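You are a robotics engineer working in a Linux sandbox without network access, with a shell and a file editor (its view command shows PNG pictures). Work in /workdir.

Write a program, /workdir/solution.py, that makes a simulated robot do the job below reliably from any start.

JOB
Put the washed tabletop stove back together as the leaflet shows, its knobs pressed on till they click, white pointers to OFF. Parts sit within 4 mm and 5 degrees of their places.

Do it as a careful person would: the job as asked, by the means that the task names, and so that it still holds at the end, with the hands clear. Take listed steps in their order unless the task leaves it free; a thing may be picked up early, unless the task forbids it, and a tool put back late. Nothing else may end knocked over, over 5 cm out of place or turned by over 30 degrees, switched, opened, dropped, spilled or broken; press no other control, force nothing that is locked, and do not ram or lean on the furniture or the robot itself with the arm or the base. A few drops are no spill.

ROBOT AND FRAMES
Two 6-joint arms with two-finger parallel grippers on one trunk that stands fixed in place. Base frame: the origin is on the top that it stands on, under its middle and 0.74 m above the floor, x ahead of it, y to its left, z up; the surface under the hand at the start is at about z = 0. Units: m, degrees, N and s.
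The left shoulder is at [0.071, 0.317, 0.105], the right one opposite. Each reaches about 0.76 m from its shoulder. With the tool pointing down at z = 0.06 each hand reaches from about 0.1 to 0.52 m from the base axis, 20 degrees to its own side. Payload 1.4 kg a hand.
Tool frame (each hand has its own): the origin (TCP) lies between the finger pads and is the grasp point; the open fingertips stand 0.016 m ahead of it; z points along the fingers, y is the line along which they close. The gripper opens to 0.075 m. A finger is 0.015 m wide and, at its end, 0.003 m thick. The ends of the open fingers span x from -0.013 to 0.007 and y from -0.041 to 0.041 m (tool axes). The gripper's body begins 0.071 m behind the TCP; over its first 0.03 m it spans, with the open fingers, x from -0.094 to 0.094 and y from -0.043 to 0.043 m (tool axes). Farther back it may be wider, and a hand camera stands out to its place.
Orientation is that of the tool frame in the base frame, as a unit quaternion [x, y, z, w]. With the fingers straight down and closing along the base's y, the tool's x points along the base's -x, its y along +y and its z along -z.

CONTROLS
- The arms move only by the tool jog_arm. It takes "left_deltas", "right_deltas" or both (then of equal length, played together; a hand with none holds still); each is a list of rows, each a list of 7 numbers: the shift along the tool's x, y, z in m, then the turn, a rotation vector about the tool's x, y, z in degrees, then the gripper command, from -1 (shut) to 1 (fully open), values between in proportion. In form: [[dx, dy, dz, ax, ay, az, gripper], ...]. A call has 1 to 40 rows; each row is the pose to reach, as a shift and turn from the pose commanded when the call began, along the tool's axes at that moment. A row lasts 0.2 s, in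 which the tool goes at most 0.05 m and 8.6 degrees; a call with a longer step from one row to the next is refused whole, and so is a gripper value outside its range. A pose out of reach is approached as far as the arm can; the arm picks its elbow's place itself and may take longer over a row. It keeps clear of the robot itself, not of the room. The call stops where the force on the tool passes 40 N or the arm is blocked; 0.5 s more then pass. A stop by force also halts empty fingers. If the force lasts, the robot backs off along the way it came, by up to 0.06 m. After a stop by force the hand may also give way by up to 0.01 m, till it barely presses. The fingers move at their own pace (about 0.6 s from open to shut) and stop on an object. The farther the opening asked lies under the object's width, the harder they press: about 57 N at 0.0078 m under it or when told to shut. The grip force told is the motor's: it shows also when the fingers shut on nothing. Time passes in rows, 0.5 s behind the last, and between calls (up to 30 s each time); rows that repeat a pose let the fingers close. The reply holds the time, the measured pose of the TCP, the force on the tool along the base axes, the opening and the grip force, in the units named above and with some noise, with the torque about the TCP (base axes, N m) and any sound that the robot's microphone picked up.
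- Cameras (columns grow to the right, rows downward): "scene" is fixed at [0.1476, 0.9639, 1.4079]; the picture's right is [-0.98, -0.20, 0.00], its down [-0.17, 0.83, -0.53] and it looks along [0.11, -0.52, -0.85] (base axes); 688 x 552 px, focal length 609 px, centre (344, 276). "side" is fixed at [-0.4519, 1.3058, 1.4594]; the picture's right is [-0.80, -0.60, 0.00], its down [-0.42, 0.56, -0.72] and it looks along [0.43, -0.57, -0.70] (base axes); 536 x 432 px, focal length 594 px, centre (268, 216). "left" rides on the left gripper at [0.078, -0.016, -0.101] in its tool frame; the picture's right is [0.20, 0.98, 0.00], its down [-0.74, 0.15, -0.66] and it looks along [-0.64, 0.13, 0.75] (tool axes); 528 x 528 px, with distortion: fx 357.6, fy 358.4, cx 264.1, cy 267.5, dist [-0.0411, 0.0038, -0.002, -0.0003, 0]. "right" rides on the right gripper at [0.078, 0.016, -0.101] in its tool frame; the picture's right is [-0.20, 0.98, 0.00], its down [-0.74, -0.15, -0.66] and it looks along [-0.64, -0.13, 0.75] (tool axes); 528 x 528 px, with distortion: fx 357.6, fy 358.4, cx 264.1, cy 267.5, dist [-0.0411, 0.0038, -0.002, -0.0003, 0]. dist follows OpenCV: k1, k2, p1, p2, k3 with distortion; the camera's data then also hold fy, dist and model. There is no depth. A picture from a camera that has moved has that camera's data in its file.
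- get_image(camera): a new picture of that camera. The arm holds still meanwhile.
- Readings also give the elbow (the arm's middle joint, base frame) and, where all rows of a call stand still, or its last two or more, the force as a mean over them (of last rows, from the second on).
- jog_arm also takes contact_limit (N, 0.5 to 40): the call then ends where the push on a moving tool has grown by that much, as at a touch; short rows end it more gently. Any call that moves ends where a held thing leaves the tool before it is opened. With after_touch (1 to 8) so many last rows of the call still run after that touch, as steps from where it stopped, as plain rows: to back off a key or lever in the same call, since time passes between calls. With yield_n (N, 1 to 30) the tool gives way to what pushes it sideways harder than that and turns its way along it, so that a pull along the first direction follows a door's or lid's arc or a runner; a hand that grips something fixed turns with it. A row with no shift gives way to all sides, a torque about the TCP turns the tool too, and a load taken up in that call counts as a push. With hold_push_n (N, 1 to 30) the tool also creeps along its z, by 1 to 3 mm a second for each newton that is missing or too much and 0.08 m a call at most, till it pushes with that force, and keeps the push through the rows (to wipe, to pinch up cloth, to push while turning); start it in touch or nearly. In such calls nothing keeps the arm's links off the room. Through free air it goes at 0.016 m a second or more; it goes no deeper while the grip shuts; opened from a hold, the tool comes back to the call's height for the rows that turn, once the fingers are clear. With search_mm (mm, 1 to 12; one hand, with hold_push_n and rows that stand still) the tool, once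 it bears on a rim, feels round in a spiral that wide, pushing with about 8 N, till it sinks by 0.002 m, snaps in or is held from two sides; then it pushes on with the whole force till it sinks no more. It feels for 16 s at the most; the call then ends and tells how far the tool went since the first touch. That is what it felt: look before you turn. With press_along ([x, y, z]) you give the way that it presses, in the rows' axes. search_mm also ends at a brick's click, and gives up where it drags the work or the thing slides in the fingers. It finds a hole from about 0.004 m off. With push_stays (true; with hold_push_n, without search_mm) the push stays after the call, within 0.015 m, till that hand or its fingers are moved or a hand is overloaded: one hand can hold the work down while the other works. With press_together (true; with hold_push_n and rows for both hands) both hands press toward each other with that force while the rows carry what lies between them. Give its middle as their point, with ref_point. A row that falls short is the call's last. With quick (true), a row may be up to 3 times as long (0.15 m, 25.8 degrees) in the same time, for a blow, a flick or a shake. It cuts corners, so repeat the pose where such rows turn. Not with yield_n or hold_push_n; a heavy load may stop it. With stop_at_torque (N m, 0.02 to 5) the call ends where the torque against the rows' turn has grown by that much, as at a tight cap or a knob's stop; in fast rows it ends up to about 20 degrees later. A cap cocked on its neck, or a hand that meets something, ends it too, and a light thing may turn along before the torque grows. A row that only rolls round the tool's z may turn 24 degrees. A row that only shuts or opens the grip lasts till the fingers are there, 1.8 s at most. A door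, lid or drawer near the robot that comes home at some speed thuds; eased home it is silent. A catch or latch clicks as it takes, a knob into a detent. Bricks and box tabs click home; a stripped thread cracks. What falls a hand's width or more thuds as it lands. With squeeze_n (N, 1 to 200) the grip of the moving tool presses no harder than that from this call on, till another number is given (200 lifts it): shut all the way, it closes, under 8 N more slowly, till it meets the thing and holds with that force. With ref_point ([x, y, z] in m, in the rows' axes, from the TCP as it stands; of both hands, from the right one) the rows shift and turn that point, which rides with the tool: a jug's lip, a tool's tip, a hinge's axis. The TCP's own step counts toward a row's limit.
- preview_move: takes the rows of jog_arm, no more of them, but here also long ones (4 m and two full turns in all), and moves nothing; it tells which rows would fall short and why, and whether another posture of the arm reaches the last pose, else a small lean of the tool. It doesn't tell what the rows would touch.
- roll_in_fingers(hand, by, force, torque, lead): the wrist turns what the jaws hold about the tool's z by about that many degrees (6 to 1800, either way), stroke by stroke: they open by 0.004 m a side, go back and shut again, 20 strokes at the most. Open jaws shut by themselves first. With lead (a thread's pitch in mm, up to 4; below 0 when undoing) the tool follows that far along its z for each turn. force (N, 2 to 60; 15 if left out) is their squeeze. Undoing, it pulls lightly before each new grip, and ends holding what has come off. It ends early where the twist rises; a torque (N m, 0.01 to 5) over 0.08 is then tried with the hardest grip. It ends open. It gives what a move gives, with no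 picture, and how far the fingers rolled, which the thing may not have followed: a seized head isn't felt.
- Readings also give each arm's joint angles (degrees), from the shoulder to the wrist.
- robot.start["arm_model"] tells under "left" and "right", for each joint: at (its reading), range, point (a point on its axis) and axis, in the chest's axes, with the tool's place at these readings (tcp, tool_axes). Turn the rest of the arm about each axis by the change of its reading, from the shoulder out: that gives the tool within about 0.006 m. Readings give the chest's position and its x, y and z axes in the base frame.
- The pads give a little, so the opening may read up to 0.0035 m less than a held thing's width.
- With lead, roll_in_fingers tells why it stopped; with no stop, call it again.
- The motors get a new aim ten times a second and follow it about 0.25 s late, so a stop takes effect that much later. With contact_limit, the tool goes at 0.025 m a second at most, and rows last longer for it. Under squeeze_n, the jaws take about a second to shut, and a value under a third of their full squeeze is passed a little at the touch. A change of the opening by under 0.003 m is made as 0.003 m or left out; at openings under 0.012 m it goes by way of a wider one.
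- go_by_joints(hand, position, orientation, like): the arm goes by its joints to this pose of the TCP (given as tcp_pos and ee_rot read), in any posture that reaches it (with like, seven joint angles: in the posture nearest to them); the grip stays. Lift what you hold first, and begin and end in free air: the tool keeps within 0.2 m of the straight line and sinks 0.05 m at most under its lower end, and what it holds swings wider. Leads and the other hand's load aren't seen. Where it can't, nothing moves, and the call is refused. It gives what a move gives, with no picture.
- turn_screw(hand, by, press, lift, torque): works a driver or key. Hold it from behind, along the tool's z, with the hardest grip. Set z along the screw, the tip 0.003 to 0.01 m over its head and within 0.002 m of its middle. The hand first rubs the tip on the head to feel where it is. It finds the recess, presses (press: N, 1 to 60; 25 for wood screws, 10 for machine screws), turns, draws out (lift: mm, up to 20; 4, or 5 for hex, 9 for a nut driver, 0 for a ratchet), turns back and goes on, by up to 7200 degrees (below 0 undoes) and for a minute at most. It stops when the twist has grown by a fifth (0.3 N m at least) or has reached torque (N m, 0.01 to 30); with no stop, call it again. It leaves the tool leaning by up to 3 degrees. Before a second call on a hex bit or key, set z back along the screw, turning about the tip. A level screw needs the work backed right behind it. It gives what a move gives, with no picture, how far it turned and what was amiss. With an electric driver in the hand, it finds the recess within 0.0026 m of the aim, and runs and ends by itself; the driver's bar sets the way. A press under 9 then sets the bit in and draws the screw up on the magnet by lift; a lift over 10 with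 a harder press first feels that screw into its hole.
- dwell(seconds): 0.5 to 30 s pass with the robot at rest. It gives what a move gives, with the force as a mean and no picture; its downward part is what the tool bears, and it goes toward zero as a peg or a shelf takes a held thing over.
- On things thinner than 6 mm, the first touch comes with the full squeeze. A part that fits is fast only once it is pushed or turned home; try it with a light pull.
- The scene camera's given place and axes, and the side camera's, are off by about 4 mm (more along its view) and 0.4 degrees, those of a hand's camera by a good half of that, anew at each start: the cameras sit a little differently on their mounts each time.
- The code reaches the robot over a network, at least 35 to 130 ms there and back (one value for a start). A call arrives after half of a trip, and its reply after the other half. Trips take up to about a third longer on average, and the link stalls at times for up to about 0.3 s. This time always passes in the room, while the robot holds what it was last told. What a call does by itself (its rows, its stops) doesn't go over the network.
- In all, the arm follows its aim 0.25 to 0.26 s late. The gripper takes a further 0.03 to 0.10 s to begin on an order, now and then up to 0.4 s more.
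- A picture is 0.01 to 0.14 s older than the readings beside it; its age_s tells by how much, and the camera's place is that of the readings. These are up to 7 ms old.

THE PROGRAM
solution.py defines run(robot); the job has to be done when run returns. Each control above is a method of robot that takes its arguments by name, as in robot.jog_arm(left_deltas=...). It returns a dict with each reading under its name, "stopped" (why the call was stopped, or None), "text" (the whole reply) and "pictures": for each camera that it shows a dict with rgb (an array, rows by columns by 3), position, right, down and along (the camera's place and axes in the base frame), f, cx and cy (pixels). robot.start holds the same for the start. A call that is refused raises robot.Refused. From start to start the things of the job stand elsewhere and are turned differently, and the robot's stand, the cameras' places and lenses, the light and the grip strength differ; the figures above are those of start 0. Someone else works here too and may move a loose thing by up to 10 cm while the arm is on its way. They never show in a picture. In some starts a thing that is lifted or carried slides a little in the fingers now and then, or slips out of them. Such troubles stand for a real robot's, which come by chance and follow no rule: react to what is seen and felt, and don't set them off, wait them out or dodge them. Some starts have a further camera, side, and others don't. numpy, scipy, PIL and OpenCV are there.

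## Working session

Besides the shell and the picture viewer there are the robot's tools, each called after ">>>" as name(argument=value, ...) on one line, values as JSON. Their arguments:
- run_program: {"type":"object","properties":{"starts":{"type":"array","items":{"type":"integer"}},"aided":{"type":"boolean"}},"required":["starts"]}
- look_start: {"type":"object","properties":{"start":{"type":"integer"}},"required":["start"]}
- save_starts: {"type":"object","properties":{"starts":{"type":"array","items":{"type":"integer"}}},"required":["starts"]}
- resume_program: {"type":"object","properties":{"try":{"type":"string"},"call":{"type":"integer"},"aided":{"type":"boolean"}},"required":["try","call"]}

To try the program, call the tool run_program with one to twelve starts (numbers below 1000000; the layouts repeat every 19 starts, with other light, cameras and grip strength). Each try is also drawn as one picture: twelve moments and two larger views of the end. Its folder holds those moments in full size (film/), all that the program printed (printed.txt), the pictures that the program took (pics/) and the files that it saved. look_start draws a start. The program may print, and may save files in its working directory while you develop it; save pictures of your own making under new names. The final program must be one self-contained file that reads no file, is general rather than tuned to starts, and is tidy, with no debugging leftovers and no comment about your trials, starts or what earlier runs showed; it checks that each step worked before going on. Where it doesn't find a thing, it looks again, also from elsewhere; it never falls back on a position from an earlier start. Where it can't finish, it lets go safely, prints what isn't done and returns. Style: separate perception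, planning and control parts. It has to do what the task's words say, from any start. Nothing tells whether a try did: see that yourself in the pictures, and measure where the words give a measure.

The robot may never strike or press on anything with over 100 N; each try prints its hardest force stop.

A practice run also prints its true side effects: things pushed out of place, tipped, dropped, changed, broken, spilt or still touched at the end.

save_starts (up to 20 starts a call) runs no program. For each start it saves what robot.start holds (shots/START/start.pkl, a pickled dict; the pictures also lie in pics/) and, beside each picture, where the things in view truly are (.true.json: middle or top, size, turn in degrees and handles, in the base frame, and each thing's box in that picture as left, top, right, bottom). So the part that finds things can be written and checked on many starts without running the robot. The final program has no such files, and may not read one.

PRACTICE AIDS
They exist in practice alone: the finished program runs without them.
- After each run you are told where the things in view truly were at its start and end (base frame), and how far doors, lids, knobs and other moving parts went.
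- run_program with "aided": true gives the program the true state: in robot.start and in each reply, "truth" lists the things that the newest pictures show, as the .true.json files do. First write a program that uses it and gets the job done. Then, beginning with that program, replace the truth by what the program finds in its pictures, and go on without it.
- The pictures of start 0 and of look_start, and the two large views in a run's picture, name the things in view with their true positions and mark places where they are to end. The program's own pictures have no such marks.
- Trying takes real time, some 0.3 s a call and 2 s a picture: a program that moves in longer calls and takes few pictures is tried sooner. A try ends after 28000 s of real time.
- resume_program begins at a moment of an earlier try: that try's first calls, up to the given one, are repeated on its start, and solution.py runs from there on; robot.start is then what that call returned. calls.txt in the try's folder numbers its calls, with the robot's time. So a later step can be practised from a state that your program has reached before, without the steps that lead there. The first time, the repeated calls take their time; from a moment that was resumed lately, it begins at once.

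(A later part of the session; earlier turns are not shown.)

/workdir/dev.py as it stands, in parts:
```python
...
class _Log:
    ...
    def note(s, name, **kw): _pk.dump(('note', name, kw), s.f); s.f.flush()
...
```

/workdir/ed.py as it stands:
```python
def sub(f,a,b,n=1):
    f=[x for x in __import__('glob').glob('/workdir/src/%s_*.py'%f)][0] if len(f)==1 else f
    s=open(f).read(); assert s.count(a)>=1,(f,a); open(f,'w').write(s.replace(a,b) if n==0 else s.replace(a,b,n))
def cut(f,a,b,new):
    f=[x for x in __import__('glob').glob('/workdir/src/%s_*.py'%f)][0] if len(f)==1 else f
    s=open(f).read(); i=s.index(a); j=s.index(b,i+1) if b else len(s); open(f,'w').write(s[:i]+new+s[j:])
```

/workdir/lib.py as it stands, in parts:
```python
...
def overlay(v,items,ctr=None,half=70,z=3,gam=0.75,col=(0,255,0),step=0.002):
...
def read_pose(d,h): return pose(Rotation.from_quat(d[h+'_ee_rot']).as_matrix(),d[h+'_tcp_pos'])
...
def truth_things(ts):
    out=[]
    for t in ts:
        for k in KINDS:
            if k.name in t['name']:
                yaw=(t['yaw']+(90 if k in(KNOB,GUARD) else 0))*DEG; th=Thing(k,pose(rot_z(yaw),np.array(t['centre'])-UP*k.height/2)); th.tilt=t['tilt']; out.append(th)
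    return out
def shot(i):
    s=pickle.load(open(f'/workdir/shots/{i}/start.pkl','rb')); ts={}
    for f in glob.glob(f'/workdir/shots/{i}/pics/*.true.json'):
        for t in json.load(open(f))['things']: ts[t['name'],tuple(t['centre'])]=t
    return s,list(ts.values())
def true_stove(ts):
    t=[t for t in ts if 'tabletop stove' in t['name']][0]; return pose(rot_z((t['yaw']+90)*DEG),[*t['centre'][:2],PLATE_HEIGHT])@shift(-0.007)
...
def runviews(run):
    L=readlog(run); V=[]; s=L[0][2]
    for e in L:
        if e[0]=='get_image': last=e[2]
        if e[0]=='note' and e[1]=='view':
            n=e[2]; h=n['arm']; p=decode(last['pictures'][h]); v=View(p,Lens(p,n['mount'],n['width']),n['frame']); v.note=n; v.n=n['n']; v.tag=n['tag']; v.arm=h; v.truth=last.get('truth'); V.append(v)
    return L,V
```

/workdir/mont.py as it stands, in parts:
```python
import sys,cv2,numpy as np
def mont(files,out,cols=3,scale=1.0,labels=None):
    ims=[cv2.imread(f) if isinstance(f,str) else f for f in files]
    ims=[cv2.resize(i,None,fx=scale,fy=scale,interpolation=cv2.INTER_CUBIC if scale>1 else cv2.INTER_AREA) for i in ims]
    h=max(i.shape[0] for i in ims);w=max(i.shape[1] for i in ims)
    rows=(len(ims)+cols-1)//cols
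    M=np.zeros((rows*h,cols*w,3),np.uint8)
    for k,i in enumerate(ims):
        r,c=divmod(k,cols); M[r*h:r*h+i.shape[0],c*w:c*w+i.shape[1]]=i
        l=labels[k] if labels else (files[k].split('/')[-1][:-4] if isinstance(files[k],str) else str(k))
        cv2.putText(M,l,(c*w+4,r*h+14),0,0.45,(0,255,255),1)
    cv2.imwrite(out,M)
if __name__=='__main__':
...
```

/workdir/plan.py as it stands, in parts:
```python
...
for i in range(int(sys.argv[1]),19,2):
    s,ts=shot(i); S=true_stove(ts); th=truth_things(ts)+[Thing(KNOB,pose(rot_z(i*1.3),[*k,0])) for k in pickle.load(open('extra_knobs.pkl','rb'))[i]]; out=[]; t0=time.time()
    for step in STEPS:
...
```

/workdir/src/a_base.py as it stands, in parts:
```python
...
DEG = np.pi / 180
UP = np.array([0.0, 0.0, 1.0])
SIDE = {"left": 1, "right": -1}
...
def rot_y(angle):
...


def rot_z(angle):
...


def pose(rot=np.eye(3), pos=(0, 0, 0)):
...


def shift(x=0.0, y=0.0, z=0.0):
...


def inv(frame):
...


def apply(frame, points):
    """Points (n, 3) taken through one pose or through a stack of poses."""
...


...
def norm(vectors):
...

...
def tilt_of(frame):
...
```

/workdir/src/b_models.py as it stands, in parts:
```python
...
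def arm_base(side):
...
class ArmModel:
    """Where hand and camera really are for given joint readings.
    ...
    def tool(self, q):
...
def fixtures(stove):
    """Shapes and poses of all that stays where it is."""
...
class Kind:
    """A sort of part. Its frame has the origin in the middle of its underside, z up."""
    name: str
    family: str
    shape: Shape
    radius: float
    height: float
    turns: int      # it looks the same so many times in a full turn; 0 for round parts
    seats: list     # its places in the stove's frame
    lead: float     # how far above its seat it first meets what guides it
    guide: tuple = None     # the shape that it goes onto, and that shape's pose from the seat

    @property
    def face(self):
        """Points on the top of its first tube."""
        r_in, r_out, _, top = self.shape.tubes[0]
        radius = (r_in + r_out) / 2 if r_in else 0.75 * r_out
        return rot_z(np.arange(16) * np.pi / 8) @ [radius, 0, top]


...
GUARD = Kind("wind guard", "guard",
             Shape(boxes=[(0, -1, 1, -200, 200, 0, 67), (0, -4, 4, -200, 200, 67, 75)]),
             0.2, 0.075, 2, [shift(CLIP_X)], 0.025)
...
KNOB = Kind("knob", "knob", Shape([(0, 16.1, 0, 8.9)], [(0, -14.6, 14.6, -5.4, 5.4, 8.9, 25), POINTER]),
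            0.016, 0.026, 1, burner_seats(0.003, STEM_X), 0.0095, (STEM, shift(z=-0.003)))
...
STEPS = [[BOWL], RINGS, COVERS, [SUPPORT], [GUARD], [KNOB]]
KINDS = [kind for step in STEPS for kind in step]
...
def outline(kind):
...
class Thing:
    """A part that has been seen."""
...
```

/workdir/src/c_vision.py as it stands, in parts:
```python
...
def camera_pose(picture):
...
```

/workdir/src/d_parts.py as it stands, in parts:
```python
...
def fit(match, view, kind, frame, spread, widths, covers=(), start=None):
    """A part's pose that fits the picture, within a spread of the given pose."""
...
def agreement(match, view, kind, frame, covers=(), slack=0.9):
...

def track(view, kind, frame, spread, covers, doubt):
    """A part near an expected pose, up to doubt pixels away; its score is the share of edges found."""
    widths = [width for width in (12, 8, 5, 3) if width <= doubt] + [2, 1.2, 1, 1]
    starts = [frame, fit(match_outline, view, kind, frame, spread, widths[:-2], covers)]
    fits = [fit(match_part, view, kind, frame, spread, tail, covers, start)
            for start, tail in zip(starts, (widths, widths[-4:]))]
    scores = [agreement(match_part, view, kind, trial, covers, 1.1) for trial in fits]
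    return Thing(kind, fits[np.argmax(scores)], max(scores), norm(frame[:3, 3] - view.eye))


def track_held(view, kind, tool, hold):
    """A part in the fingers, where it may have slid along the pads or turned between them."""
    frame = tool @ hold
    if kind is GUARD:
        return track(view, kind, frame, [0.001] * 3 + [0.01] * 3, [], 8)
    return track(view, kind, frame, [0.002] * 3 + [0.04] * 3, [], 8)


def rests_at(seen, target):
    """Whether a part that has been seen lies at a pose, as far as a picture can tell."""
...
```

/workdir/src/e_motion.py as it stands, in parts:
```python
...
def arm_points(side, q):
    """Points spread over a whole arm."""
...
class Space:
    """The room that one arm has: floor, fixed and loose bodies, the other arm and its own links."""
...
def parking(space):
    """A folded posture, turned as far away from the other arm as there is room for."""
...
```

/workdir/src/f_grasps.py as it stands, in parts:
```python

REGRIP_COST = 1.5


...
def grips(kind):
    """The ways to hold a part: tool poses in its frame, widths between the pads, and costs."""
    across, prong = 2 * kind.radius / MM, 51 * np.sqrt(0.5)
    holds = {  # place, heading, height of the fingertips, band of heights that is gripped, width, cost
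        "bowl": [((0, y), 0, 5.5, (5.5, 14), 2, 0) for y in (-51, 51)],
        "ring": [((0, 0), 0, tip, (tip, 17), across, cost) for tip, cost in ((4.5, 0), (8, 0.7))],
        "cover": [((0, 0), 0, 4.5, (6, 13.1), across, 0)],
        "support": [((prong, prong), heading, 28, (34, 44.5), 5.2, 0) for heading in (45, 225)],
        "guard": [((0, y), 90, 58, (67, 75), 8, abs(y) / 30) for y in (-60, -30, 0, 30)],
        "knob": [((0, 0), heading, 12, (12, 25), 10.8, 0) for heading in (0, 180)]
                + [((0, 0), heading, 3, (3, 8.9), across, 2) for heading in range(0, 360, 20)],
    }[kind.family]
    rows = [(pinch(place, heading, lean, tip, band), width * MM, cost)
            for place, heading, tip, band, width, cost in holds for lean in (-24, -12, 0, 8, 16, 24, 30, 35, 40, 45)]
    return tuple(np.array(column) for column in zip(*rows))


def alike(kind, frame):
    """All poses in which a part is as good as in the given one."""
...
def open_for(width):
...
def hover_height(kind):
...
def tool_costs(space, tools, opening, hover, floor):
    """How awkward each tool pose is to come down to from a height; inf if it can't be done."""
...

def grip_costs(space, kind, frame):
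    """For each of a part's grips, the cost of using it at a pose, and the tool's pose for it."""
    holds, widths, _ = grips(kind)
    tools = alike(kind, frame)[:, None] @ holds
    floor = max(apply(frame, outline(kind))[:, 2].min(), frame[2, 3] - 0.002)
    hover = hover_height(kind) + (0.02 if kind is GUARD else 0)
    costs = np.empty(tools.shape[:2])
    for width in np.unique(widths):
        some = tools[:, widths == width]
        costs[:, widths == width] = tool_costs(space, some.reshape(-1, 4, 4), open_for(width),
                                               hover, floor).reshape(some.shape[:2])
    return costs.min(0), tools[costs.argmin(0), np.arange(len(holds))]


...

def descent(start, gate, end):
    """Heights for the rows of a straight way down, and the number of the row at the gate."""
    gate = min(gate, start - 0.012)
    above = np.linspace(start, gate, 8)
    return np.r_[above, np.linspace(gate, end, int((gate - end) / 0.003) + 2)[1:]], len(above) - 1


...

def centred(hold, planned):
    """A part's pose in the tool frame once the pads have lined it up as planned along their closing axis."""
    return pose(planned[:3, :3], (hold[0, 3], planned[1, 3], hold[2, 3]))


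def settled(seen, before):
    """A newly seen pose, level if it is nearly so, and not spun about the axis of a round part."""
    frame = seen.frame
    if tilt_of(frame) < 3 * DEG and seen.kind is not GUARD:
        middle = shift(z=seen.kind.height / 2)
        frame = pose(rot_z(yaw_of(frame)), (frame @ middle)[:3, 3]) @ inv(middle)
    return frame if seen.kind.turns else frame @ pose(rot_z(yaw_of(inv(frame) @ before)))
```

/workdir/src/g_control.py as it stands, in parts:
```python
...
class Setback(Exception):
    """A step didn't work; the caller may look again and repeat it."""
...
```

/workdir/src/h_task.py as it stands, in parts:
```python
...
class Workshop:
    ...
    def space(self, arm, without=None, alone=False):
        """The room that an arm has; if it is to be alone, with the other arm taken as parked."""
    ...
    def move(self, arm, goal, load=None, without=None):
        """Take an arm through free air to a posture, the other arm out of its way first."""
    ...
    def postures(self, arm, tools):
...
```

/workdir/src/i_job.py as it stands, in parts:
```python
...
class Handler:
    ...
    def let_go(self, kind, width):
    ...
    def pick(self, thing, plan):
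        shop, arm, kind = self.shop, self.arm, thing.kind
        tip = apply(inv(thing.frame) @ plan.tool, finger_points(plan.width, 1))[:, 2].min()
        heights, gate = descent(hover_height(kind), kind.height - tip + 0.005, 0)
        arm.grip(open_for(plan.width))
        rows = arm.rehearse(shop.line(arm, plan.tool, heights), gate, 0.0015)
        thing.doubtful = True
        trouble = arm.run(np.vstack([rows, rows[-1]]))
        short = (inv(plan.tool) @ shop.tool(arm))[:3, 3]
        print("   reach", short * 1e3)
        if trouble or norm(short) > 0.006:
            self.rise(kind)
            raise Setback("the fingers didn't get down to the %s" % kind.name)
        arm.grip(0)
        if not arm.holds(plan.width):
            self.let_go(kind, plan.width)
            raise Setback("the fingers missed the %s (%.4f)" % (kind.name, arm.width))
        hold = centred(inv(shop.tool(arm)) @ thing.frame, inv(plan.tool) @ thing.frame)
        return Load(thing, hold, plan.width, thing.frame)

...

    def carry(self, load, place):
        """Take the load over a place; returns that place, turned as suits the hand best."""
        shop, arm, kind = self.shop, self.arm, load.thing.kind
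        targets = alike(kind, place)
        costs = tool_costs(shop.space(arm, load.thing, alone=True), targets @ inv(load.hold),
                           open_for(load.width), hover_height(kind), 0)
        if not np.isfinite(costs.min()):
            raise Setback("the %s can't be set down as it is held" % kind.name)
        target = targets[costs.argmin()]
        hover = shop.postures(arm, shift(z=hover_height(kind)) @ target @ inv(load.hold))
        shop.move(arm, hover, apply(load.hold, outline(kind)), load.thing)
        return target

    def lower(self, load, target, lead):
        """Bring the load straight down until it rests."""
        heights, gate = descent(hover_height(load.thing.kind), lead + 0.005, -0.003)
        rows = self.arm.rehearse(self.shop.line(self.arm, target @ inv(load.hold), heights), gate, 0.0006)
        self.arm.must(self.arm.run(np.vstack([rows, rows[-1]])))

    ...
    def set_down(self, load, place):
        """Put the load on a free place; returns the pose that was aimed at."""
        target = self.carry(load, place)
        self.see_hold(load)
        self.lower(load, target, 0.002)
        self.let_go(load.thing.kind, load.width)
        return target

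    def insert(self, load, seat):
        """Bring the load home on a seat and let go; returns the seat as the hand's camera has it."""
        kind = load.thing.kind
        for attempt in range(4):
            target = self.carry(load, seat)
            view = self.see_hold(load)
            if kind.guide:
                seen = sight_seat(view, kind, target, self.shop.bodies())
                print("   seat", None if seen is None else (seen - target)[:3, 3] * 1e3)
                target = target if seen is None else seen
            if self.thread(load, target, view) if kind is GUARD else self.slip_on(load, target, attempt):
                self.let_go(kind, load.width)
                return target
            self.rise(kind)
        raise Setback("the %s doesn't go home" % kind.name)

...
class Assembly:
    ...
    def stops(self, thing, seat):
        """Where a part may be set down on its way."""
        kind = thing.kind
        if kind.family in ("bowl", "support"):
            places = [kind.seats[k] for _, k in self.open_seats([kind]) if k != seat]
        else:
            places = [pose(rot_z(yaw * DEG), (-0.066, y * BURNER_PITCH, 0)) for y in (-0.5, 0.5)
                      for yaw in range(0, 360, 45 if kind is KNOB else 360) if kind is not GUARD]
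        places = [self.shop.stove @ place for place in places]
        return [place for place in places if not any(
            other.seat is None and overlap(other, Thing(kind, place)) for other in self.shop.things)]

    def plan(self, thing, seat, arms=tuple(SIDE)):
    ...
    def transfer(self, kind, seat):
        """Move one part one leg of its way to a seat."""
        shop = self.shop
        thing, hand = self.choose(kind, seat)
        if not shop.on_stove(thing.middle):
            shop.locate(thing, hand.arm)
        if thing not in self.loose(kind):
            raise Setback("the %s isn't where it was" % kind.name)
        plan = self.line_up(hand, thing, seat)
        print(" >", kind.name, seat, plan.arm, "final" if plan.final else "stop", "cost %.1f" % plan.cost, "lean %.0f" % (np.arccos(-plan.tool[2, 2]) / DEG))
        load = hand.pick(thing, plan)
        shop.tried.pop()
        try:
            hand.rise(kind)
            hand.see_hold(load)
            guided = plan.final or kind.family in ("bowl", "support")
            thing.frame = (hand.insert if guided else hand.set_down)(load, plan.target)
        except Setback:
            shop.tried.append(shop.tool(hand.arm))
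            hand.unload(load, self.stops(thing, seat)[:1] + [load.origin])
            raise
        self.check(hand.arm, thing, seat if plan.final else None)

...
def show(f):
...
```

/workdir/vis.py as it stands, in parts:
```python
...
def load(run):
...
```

View /workdir/v/a.png

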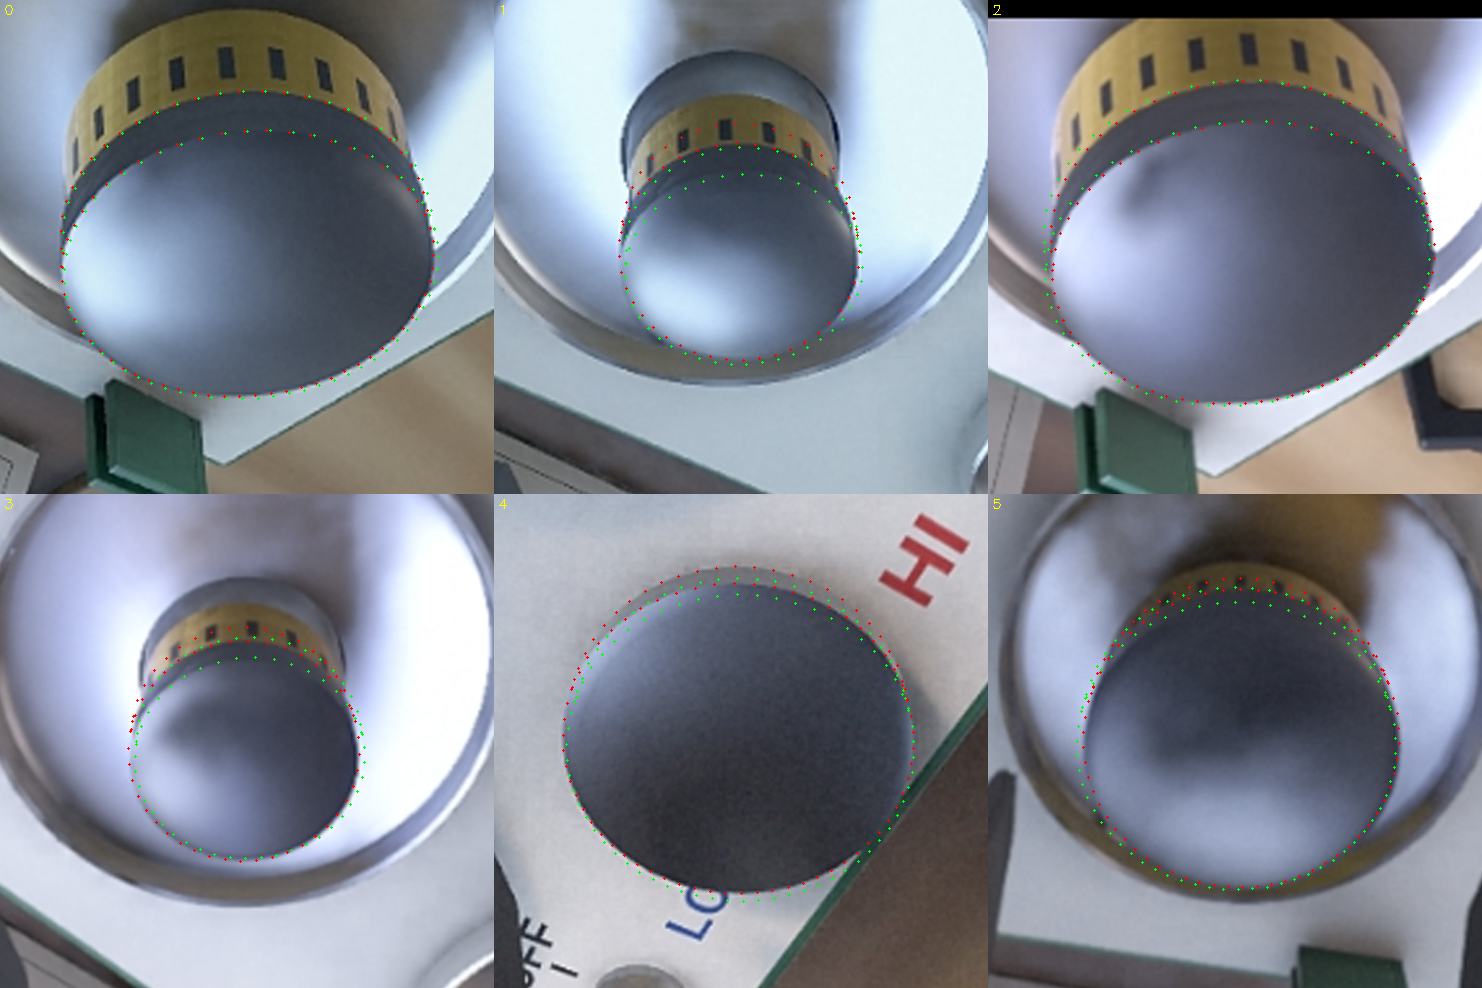

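```bash
cd /workdir; export OMP_NUM_THREADS=1; python3 - <<'E'
from ed import *
cut('d','def track(view','def track_held','''def track(view, kind, frame, spread, covers, doubt):
    """A part near an expected pose, up to doubt pixels away; its score is the share of edges found."""
    widths = [width for width in (12, 8, 5, 3) if width <= doubt] + [2, 1.2, 1, 1]
    level = np.minimum(spread, [np.inf] * 3 + [0.01] * 2 + [np.inf])
    starts = [(frame, widths), (fit(match_part, view, kind, frame, level, widths[-6:-2], covers), widths[-3:]),
              (fit(match_outline, view, kind, frame, spread, widths[:-2], covers), widths[-4:])]
    fits = [fit(match_part, view, kind, frame, spread, tail, covers, start) for start, tail in starts]
    seen = [Thing(kind, trial, agreement(match_part, view, kind, trial, covers, 1.1),
                  norm(trial[:3, 3] - view.eye)) for trial in fits]
    return max(seen, key=lambda thing: thing.score - 0.5 * tilt_of(inv(frame) @ thing.frame))


''')
E
cat > t.py <<'E'
from lib import *
K={k.name:k for k in KINDS}; ims=[]
for run in('013_start56','013_start28','013_start45','010_start56','010_start28'):
  L,V=runviews(run); T={e[2]['n']:e[2] for e in L if e[0]=='note' and e[1]=='track'}
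  for v in V:
    if v.n in T and T[v.n]['tag']=='check' and 'cover' in T[v.n]['kind']:
      t=T[v.n]; k=K[t['kind']]; cov=fixtures(v.note['stove'])+[(K[a].shape,f) for a,f,s in v.note['things'] if a!=k.name]
      r=track(v,k,t['prior'],[0.003]*3+[0.1]*3,cov,8); print(run,v.n,k.name,round(r.score,2),show(inv(t['prior'])@r.frame),rests_at(r,t['prior']))
L,V=runviews('013_start46'); v=[v for v in V if v.n<182][-1]
print([(a,f[:3,3],round(tilt_of(f)/DEG)) for a,f,s in v.note['things'] if f[1,3]>0.3]); print(v.note['stove'][:3,3])
ims=[overlay(v,[(K[a].shape,f) for a,f,s in v.note['things'] if 'ring' in a],z=1) for v in V if 178<v.n<186]
mont(ims,'v/a.png',3)
E
python3 t.py
```

```text
013_start56 255 large flame cover 0.86 [ 0.5 -0.5 -0.9  0.1  0.3  0. ] True
013_start56 287 small flame cover 0.83 [-0.8  0.1 -0.8  1.2  0.2 -0. ] True
013_start28 261 large flame cover 0.89 [-0.2  1.2 -0.8 -0.1  0.2  0.2] True
013_start28 287 small flame cover 0.88 [-0.  -1.2 -0.2 -0.3  0.1  0. ] True
013_start45 284 large flame cover 0.89 [-0.6  1.9  0.3  0.5 -0.   0. ] True
013_start45 310 large flame cover 0.71 [-1.  -0.2 -1.2 -1.  -0.6 -0. ] True
010_start56 256 large flame cover 0.89 [-1.4 -0.7 -0.5 -0.   0.2  0.1] True
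010_start56 289 small flame cover 0.79 [ 0.   1.   0.2  1.1  0.1 -0. ] True
010_start56 316 medium flame cover 0.64 [-0.9 -0.   1.4  0.5 -0.6  0.1] True
010_start28 280 large flame cover 0.84 [ 3.2 -1.9  0.3 -0.   0.1  0. ] True
010_start28 307 small flame cover 0.81 [-1.3 -1.4  0.6 -0.3  0.1  0.1] True
010_start28 334 medium flame cover 0.76 [-1.7  0.   0.4 -0.   0.   0.1] True
[('pot support', array([0.34, 0.67, 0.01]), 0), ('large flame ring', array([0.47, 0.47, 0.01]), 0), ('pot support', array([0.54, 0.64, 0.01]), 9), ('pot support', array([0.34, 0.44, 0.01]), 0), ('knob', array([0.14, 0.51, 0.  ]), 0), ('small flame ring', array([0.56, 0.36, 0.01]), 0), ('knob', array([0.19, 0.58, 0.01]), 33), ('medium flame ring', array([0.57, 0.47, 0.01]), 23)]
[0.31 0.1  0.06]
```

View /workdir/v/a.png

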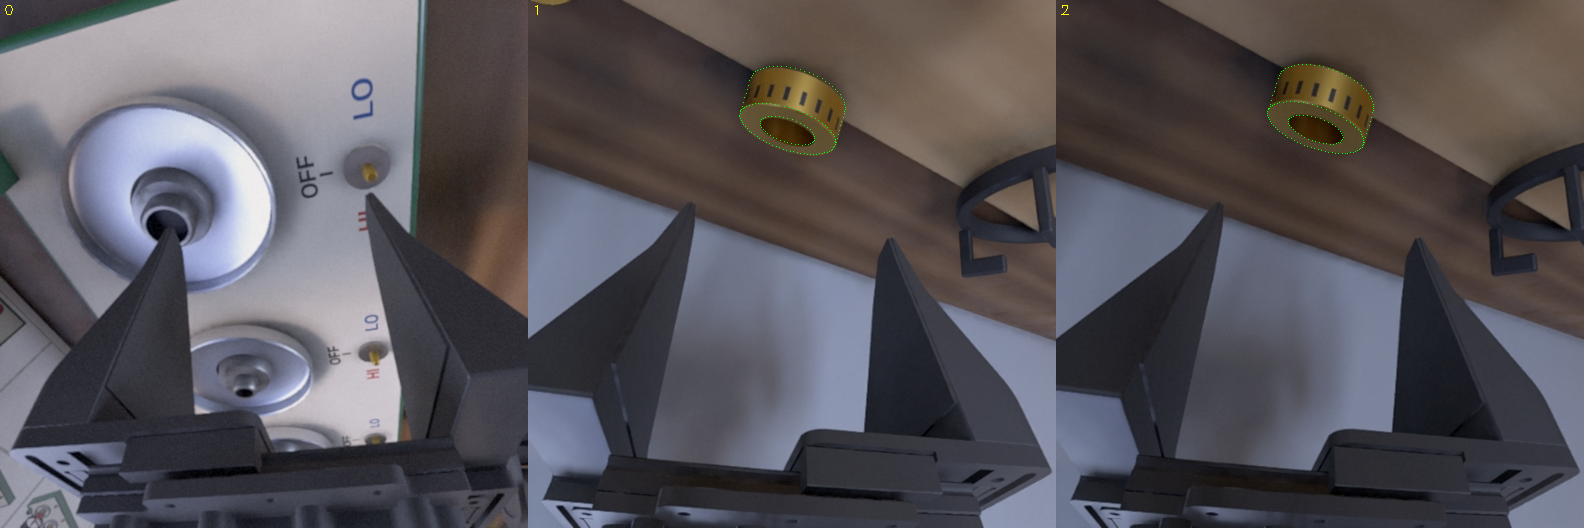

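```bash
cd /workdir; export OMP_NUM_THREADS=1; cat > t.py <<'E'
from lib import *
X=pickle.load(open('extra_knobs.pkl','rb'))
for i in range(19):
    s,ts=shot(i); S=true_stove(ts); th=truth_things(ts); o=[]
    for t in th:
        if t.kind is GUARD: continue
        p=t.middle; r=norm((p-arm_base(1 if p[1]>S[1,3] else -1))[:2])
        if t.tilt>4 or r<0.13 or r>0.57: o.append('%s(%.2f,%.2f|%+.2f) r%.2f t%d'%(t.kind.name.replace(' flame ','')[:9].replace('pot ','').replace('drip ',''),p[0],p[1],p[1]-S[1,3],r,t.tilt))
    print(i,S[:2,3].round(2),'; '.join(o),'| extra',np.round(X[i],2).tolist())
E
python3 t.py
```

```text
0 [0.31 0.1 ] suppo(0.54,0.67|+0.57) r0.60 t8 | extra [[0.15, 0.41]]
1 [0.3 0. ] bowl(0.53,-0.61|-0.61) r0.56 t11; mediumrin(0.55,0.26|+0.25) r0.49 t23; knob(0.18,0.47|+0.47) r0.20 t27 | extra [[0.19, 0.56]]
2 [0.32 0.  ] suppo(0.58,0.48|+0.48) r0.55 t9; knob(0.14,0.32|+0.32) r0.09 t0 | extra [[0.13, 0.48]]
3 [ 0.32 -0.2 ] bowl(0.57,-0.68|-0.49) r0.64 t0; largering(0.56,0.06|+0.25) r0.55 t16; bowl(0.48,-0.81|-0.62) r0.67 t10 | extra [[0.16, 0.23]]
4 [0.31 0.06]  | extra [[0.17, 0.73]]
5 [ 0.32 -0.1 ] bowl(0.49,-0.69|-0.58) r0.58 t0; smallring(0.55,0.15|+0.25) r0.51 t20; suppo(0.52,0.47|+0.57) r0.49 t9; knob(0.17,0.23|+0.33) r0.13 t0 | extra [[0.15, 0.36]]
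6 [0.26 0.09] bowl(0.53,-0.26|-0.35) r0.47 t11; smallring(0.53,0.50|+0.41) r0.51 t24; bowl(0.14,-0.44|-0.53) r0.16 t11 | extra [[0.17, 0.49]]
7 [0.31 0.1 ] bowl(0.24,-0.51|-0.60) r0.27 t10; suppo(0.54,0.61|+0.51) r0.57 t0 | extra [[0.16, 0.62]]
8 [0.31 0.1 ] bowl(0.50,-0.52|-0.62) r0.49 t12; mediumrin(0.57,0.47|+0.37) r0.54 t23; suppo(0.54,0.64|+0.54) r0.59 t9; knob(0.18,0.58|+0.48) r0.30 t34 | extra []
9 [0.26 0.05] bowl(0.41,-0.54|-0.59) r0.42 t11; smallring(0.53,0.41|+0.36) r0.48 t21; suppo(0.48,0.60|+0.55) r0.52 t9 | extra [[0.11, 0.71]]
10 [0.31 0.1 ] smallring(0.58,0.50|+0.40) r0.56 t23; suppo(0.51,0.66|+0.57) r0.58 t0 | extra [[0.24, 0.6]]
11 [0.32 0.1 ] bowl(0.29,-0.51|-0.60) r0.31 t11 | extra [[0.18, 0.41]]
12 [0.25 0.04] bowl(0.41,-0.55|-0.59) r0.43 t12; smallring(0.53,0.40|+0.36) r0.48 t22 | extra [[0.08, 0.53]]
13 [0.33 0.14] smallring(0.58,0.56|+0.42) r0.58 t24; mediumrin(0.52,0.41|+0.27) r0.48 t19 | extra [[0.16, 0.54]]
14 [ 0.26 -0.  ] knob(0.13,0.35|+0.35) r0.09 t29 | extra [[0.13, 0.69]]
15 [0.31 0.06] largering(0.56,0.32|+0.25) r0.51 t17; bowl(0.50,-0.57|-0.63) r0.52 t11; suppo(0.53,0.61|+0.55) r0.57 t8 | extra [[0.18, 0.36]]
16 [0.33 0.05]  | extra [[0.17, 0.69]]
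17 [0.26 0.05] suppo(0.51,0.61|+0.56) r0.55 t8 | extra [[0.17, 0.39]]
18 [ 0.32 -0.  ] knob(0.17,0.54|+0.54) r0.26 t23; knob(0.18,0.44|+0.44) r0.18 t28 | extra [[0.17, 0.73]]
```

```bash
cd /workdir; export OMP_NUM_THREADS=1; python3 - <<'E'
from ed import *
sub('f','REGRIP_COST = 1.5\n','''REGRIP_COST, SLANT_COST = 1.5, 2.5
LEANS = np.array([-35, -24, -12, 0, 8, 16, 24, 30, 35, 40, 45, 52, 60, 68])
# How far, in degrees, the jaws may be askew to a part and still right it as they close.
SLANTS = {"bowl": 12, "ring": 9, "cover": 4, "support": 15, "guard": 0, "knob": 18}
''')
sub('f','for lean in (-24, -12, 0, 8, 16, 24, 30, 35, 40, 45)]','for lean in LEANS]')
cut('f','def grip_costs(','def descent(','''def slanted(holds, widths, slant):
    """Grips with the hand tipped sideways about its fingertips, and raised to keep the lower one clear."""
    closing, tips = holds[:, :3, 1], apply(holds, [[0, 0, 0.014]])[:, 0]
    turn = pose(Rotation.from_rotvec(np.cross(closing, UP) * slant).as_matrix())
    rise = np.clip((widths / 2 + 0.011) * abs(np.sin(slant)) - 0.0025, 0, None)
    return pose(pos=tips + np.outer(rise, UP)) @ turn @ pose(pos=-tips) @ holds


def grip_costs(space, kind, frame, slant=0.0):
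    """For each of a part's grips, the cost of using it at a pose, and the tool's pose for it."""
    holds, widths, _ = grips(kind)
    tools = alike(kind, frame)[:, None] @ slanted(holds, widths, slant)
    floor = max(apply(frame, outline(kind))[:, 2].min(), frame[2, 3] - 0.002)
    hover = hover_height(kind) + (0.02 if kind is GUARD else 0)
    costs = np.empty(tools.shape[:2])
    for width in np.unique(widths):
        some = tools[:, widths == width]
        costs[:, widths == width] = tool_costs(space, some.reshape(-1, 4, 4), open_for(width),
                                               hover, floor).reshape(some.shape[:2])
    return costs.min(0) + SLANT_COST * (slant != 0), tools[costs.argmin(0), np.arange(len(holds))]


def tipping_cost(degrees):
    """The price of setting a part down on one edge, from where it rocks flat."""
    return np.where(abs(degrees) <= 30, (degrees / 15) ** 2, np.inf)


def tipped(kind, place, hold):
    """Poses in which a held part may be let go at a free place, level or on one edge, and their costs."""
    closing = hold[1, :3]
    angles = np.array([0, -10, 10, -20, 20, -30, 30])
    turns = pose(Rotation.from_rotvec(np.outer(angles * DEG, closing)).as_matrix())
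    turns[:, 2, 3] = -apply(turns, outline(kind))[..., 2].min(1)
    poses = place @ pose(rot_z(np.arange(36) * 10 * DEG if not kind.turns else np.zeros(1)))[:, None] @ turns
    return poses.reshape(-1, 4, 4), np.tile(tipping_cost(angles), len(poses))


@dataclasses.dataclass
class Transfer:
    """One arm takes a part with a grip and sets it down: on a seat, or where it can be gripped anew."""
    cost: float
    arm: str
    tool: np.ndarray
    hold: np.ndarray        # the part's pose in the tool frame once the pads have lined it up
    width: float
    target: np.ndarray
    final: bool


def plan_transfer(spaces, thing, seat, stops, arms=tuple(SIDE)):
    """The first leg of the easiest way to bring a part to a seat, with one stop if that helps."""
    kind = thing.kind
    holds, widths, own = grips(kind)
    picks = [(name, *grip_costs(spaces[name], kind, thing.frame)) for name in arms]
    if min((costs + own).min() for _, costs, _ in picks) > SLANT_COST + 1 and SLANTS[kind.family]:
        picks += [(name, *grip_costs(spaces[name], kind, thing.frame, way * SLANTS[kind.family] * DEG))
                  for name in arms for way in (-1, 1)]
    finals = {name: 1.5 * grip_costs(space, kind, seat)[0] for name, space in spaces.items()}

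    def leg(places, target, extra, final):
        for name, costs, tools in picks:
            costs = costs + own + places[name]
            k = costs.argmin()
            yield Transfer(costs[k] + extra, name, tools[k], inv(holds[k]), widths[k], target, final)

    best = min(leg(finals, seat, 0, True), key=lambda plan: plan.cost)
    least = min((costs + own).min() for _, costs, _ in picks) + min(costs.min() for costs in finals.values())
    for stop in stops if best.cost > least + REGRIP_COST else ():
        there = {name: grip_costs(space, kind, stop)[0] for name, space in spaces.items()}
        onward = REGRIP_COST + min((there[name] + own + finals[name]).min() for name in spaces)
        if not kind.stops_on_seats:
            there = {name: (costs.reshape(-1, 1, len(LEANS)) + tipping_cost(LEANS[:, None] - LEANS)).min(2).ravel()
                     for name, costs in there.items()}
        best = min(best, *leg({name: 0.6 * costs for name, costs in there.items()}, stop, onward, False),
                   key=lambda plan: plan.cost)
    return best if np.isfinite(best.cost) else None


''')
cut('f','def centred(','def settled(','''def centred(hold, planned):
    """A part's pose in the tool frame once the pads have lined it up as planned along their closing axis."""
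    turn = Rotation.align_vectors([[0, 1, 0]], [hold[:3, :3] @ planned[1, :3]])[0].as_matrix()
    tips = shift(z=0.012)
    hold = tips @ pose(turn) @ inv(tips) @ hold
    return shift(y=planned[1, 3] - hold[1, 3]) @ hold


''')
sub('b','''    @property
    def face(self):''','''    @property
    def stops_on_seats(self):
        """Whether it is too large for the free parts of the plate, so that it must wait on another seat."""
        return self.family in ("bowl", "support")

    @property
    def face(self):''')
sub('i','centred(inv(shop.tool(arm)) @ thing.frame, inv(plan.tool) @ thing.frame)','centred(inv(shop.tool(arm)) @ thing.frame, plan.hold)')
cut('i','    def carry(self','    def lower(self','''    def carry(self, load, targets, costs=0.0):
        """Take the load over that one of the targets which suits the hand best, and return it."""
        shop, arm, kind = self.shop, self.arm, load.thing.kind
        costs = costs + tool_costs(shop.space(arm, load.thing, alone=True), targets @ inv(load.hold),
                                   open_for(load.width), hover_height(kind), 0)
        if not np.isfinite(costs.min()):
            raise Setback("the %s can't be set down as it is held" % kind.name)
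        target = targets[costs.argmin()]
        hover = shop.postures(arm, shift(z=hover_height(kind)) @ target @ inv(load.hold))
        shop.move(arm, hover, apply(load.hold, outline(kind)), load.thing)
        return target

''')
sub('i','''        """Put the load on a free place; returns the pose that was aimed at."""
        target = self.carry(load, place)
''','''        """Put the load on a free place; returns the pose in which it should come to rest."""
        target = self.carry(load, *tipped(load.thing.kind, place, load.hold))
''')
sub('i','''        self.let_go(load.thing.kind, load.width)
        return target
''','''        self.let_go(load.thing.kind, load.width)
        return place
''')
sub('i','target = self.carry(load, seat)','target = self.carry(load, alike(kind, seat))')
sub('i','''        if kind.family in ("bowl", "support"):
''','''        if kind.stops_on_seats:
''')
sub('i','plan.final or kind.family in ("bowl", "support")','plan.final or kind.stops_on_seats')
E
cat > plan.py <<'E'
from lib import *
s0,_=shot(0); mounts={h:inv(read_pose(s0,h))@camera_pose(s0['pictures'][h]) for h in SIDE}
def spaces(S,things,without):
    B=fixtures(S)+[(t.kind.shape,t.frame) for t in things if t is not without]
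    M={h:ArmModel(SIDE[h],mounts[h]) for h in SIDE}
    return {h:Space(M[h],B,arm_points(-SIDE[h],parking(Space(M['left' if h=='right' else 'right'],B,np.array([[0,0,5.]]),0.05))),0.05) for h in SIDE}
def tilted(t,S):
    if t.tilt<5 or t.kind is GUARD: return t
    p=t.middle; y=p[1]-S[1,3]; f=t.kind.family
    d=180 if f=='knob' or p[0]<0.2 else -90 if f=='ring' and y<0.28 or f=='bowl' and y<-0.56 else 0
    t.frame=pose(rot_z(d*DEG)@rot_y(t.tilt*DEG)@rot_z(-d*DEG)@t.frame[:3,:3],p)@shift(z=-t.kind.height/2); return t
def layout(i):
    s,ts=shot(i); S=true_stove(ts); return S,[tilted(t,S) for t in truth_things(ts)]+[Thing(KNOB,pose(rot_z(i*1.3),[*k,0])) for k in pickle.load(open('extra_knobs.pkl','rb'))[i]]
if __name__=='__main__':
 for i in (range(int(sys.argv[1]),19,2) if len(sys.argv)==2 else map(int,sys.argv[2:])):
    S,th=layout(i); out=[]; t0=time.time()
    for step in STEPS:
        todo=sorted([(k,j) for k in step for j in range(len(k.seats))],key=lambda kj:kj[0].seats[kj[1]][1,3]*(-1 if kj[0].family in('bowl','cover') else 1))
        for k,j in todo:
            seat=S@k.seats[j]; txt=''; cur=None
            for _ in range(3):
                c=[cur] if cur else [t for t in th if t.kind is k and t.seat is None]
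                if not c: txt='?'; break
                P=[]
                for t in c:
                    if k.family in('bowl','support'): stops=[S@x for n,x in enumerate(k.seats) if n!=j]
                    elif k is GUARD: stops=[]
                    else: stops=[S@pose(rot_z(a*DEG),(-0.066,y,0)) for y in(-.073,.073) for a in(range(0,360,45) if k is KNOB else[0])]
                    stops=[x for x in stops if not any(o.kind.family==k.family and norm((o.frame-x)[:3,3])<0.03 for o in th)]
                    p=plan_transfer(spaces(S,th,t),t,seat,stops)
                    if p: P.append((p.cost,p,t))
                if not P: txt+='FAIL'+str([t.frame[:2,3].round(2).tolist() for t in c]); t=c[0]; t.frame=seat; t.seat=j; break
                _,p,t=min(P,key=lambda x:x[0]); sl=abs((inv(t.frame)@p.tool)[2,1])>0.02; t.frame=p.target; cur=t; txt+='%s%.0f%s%s/%.0f'%(p.arm[0],tilt_of(p.tool*[1,-1,-1,1])/DEG,'s' if k is KNOB and p.width>0.02 else '','*'*int(sl),p.cost)+('' if p.final else '>')
                if p.final: t.seat=j; break
            out.append(txt)
        out.append('|')
    print(i,' '.join(out),'%.0fs'%(time.time()-t0),flush=True)
E
python3 plan.py 0 > o1.txt & python3 plan.py 1 > o2.txt; wait; cat o1.txt o2.txt | sort -n
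```

```text
0 r0/5>l8/3 r16/3 r0/2 | l8/1 l16/1 l8/0 | r0/4>l0/2 r24/2 r8/0 | l8/0 l0/0 l30/4 | r35/7 | l8/1 l0/0 l0/2>l0/0 | 31s
1 r16/3 r0/2 r20/4 | l45/12>r0/1 l16/1 l0/0 | r24/2 r8/0 r0/0 | l16/1 l8/0 l16/1 | r30/4 | l0/2>r0/0 l27/2 l0s/4 | 46s
2 r16/3 r0/2 r0/2 | l35/5 l8/0 l0/0 | r24/2 r8/0 r0/0 | l8/2>r8/0 l8/0 l26/3 | r35/5 | l0/2>r8/0 l0/0 l18*/4 | 34s
3 r0/2 r40/7 FAIL[[0.48, -0.81]] | l16/4>r0/1 l35/4 l44/9>r8/1 | r24/3 r8/0 r0/0 | r16/1 l8/2>r0/0 l8/0 | r52/14 | r16/2 l8/3>r0/0 l8/1 | 41s
4 r30/5 r8/2 r0/2 | l24/6 l16/1 l0/0 | r35/4 r16/1 r8/0 | l16/1 l0/0 l16/1 | r35/6 | l12/1 l0/0 l8/2>l0/0 | 40s
5 r8/2 r0/2 r24/4 | l0/4>r0/1 FAIL[[0.55, 0.15]] l8/0 | r16/1 r16/1 r0/0 | l0/2>r8/0 l10/1 l0/0 | r35/6 | l0/2>r0/0 l0/2>r0/0 l0s/6>l8/1 | 46s
6 r24/5 r8/2 r11/2 | l8/0 l17/3 l0/0 | r0/4>l0/2 r16/1 r0/0 | l8/0 l0/0 l0/0 | r35/5 | l0/1 l0/0 l0/1 | 22s
7 r8/5>l0/3 r16/3 r0/2 | l16/1 l16/1 l8/0 | r0/5>l0/2 r24/2 r8/0 | l8/0 l0/0 l24/2 | r35/7 | l8/1 l0/0 l0/1 | 20s
8 r0/5>l8/3 r4/2 r0/2 | l22/5 l24/3 ? | r0/4>l0/2 r24/2 r8/0 | l8/0 l0/0 l38/7 | r35/7 | l8/1 l0/1 l39/3 | 37s
9 r14/3 r0/2 r0/2 | l16/1 l19/4 l24/3 | r30/4 r8/1 r0/0 | l8/0 l0/0 l9/1 | r30/3 | l0/1 l0/0 l0/0 | 21s
10 r0/5>l8/3 r16/3 r0/2 | l16/1 l23/5 l0/1 | r0/4>l0/2 r16/1 r8/0 | l8/0 l0/0 l24/2 | r40/6 | l8/1 l0/0 l0/0 | 20s
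11 r6/5>l0/3 r16/3 r0/2 | l16/1 l16/1 l0/0 | r0/4>l0/2 r24/2 r8/0 | l8/0 l0/0 l16/1 | r40/7 | l8/1 l0/0 l0/0 | 20s
12 r13/3 r0/2 r0/2 | l0/4>r0/1 l18/4 l0/0 | r30/4 r8/0 r0/0 | l8/0 l0/0 l16/1 | r24/3 | l8/2 l0/1 l0/0 | 29s
13 r0/5>l0/3 r24/4 r0/2 | l27/8 l29/6>l0/1 l8/0 | r8/5>l0/2 r30/3 r8/0 | l8/0 l0/0 l16/1 | r45/9 | l0/0 l0/1 l0/2>l0/0 | 40s
14 r16/3 r0/2 r0/2 | l24/2 l24/4 l0/0 | r24/2 r8/0 r0/0 | l16/1 l0/0 l8/1 | r24/3 | l8/2>r0/0 l0/1 FAIL[[0.14, 0.35]] | 31s
15 r19/4 r8/2 r0/2 | l16/1 l8/0 l52/11>l0/1 | r35/4 r16/1 r8/0 | l8/1 l0/0 l28/3 | r35/5 | l0/1 l0/0 l24/3>l0/0 | 39s
16 r30/5 r8/2 r0/2 | l24/5 l16/1 l0/0 | r35/4 r16/1 r8/0 | l16/1 l8/0 l0/0 | r35/6 | l12/1 l0/0 l0/0 | 26s
17 r24/4 r0/2 r0/2 | l16/1 l16/1 l8/0 | r30/3 r8/0 r0/0 | l8/0 l0/0 l20/3 | r30/3 | l8/2 l0/0 l12/3 | 41s
18 r12/3 r0/2 r0/2 | l24/2 l16/1 l0/0 | r24/3 r8/0 r0/0 | l16/2 l8/0 l0/0 | r35/5 | l16/2>r0/0 l17/2 l20/3>l0/0 | 42s
```

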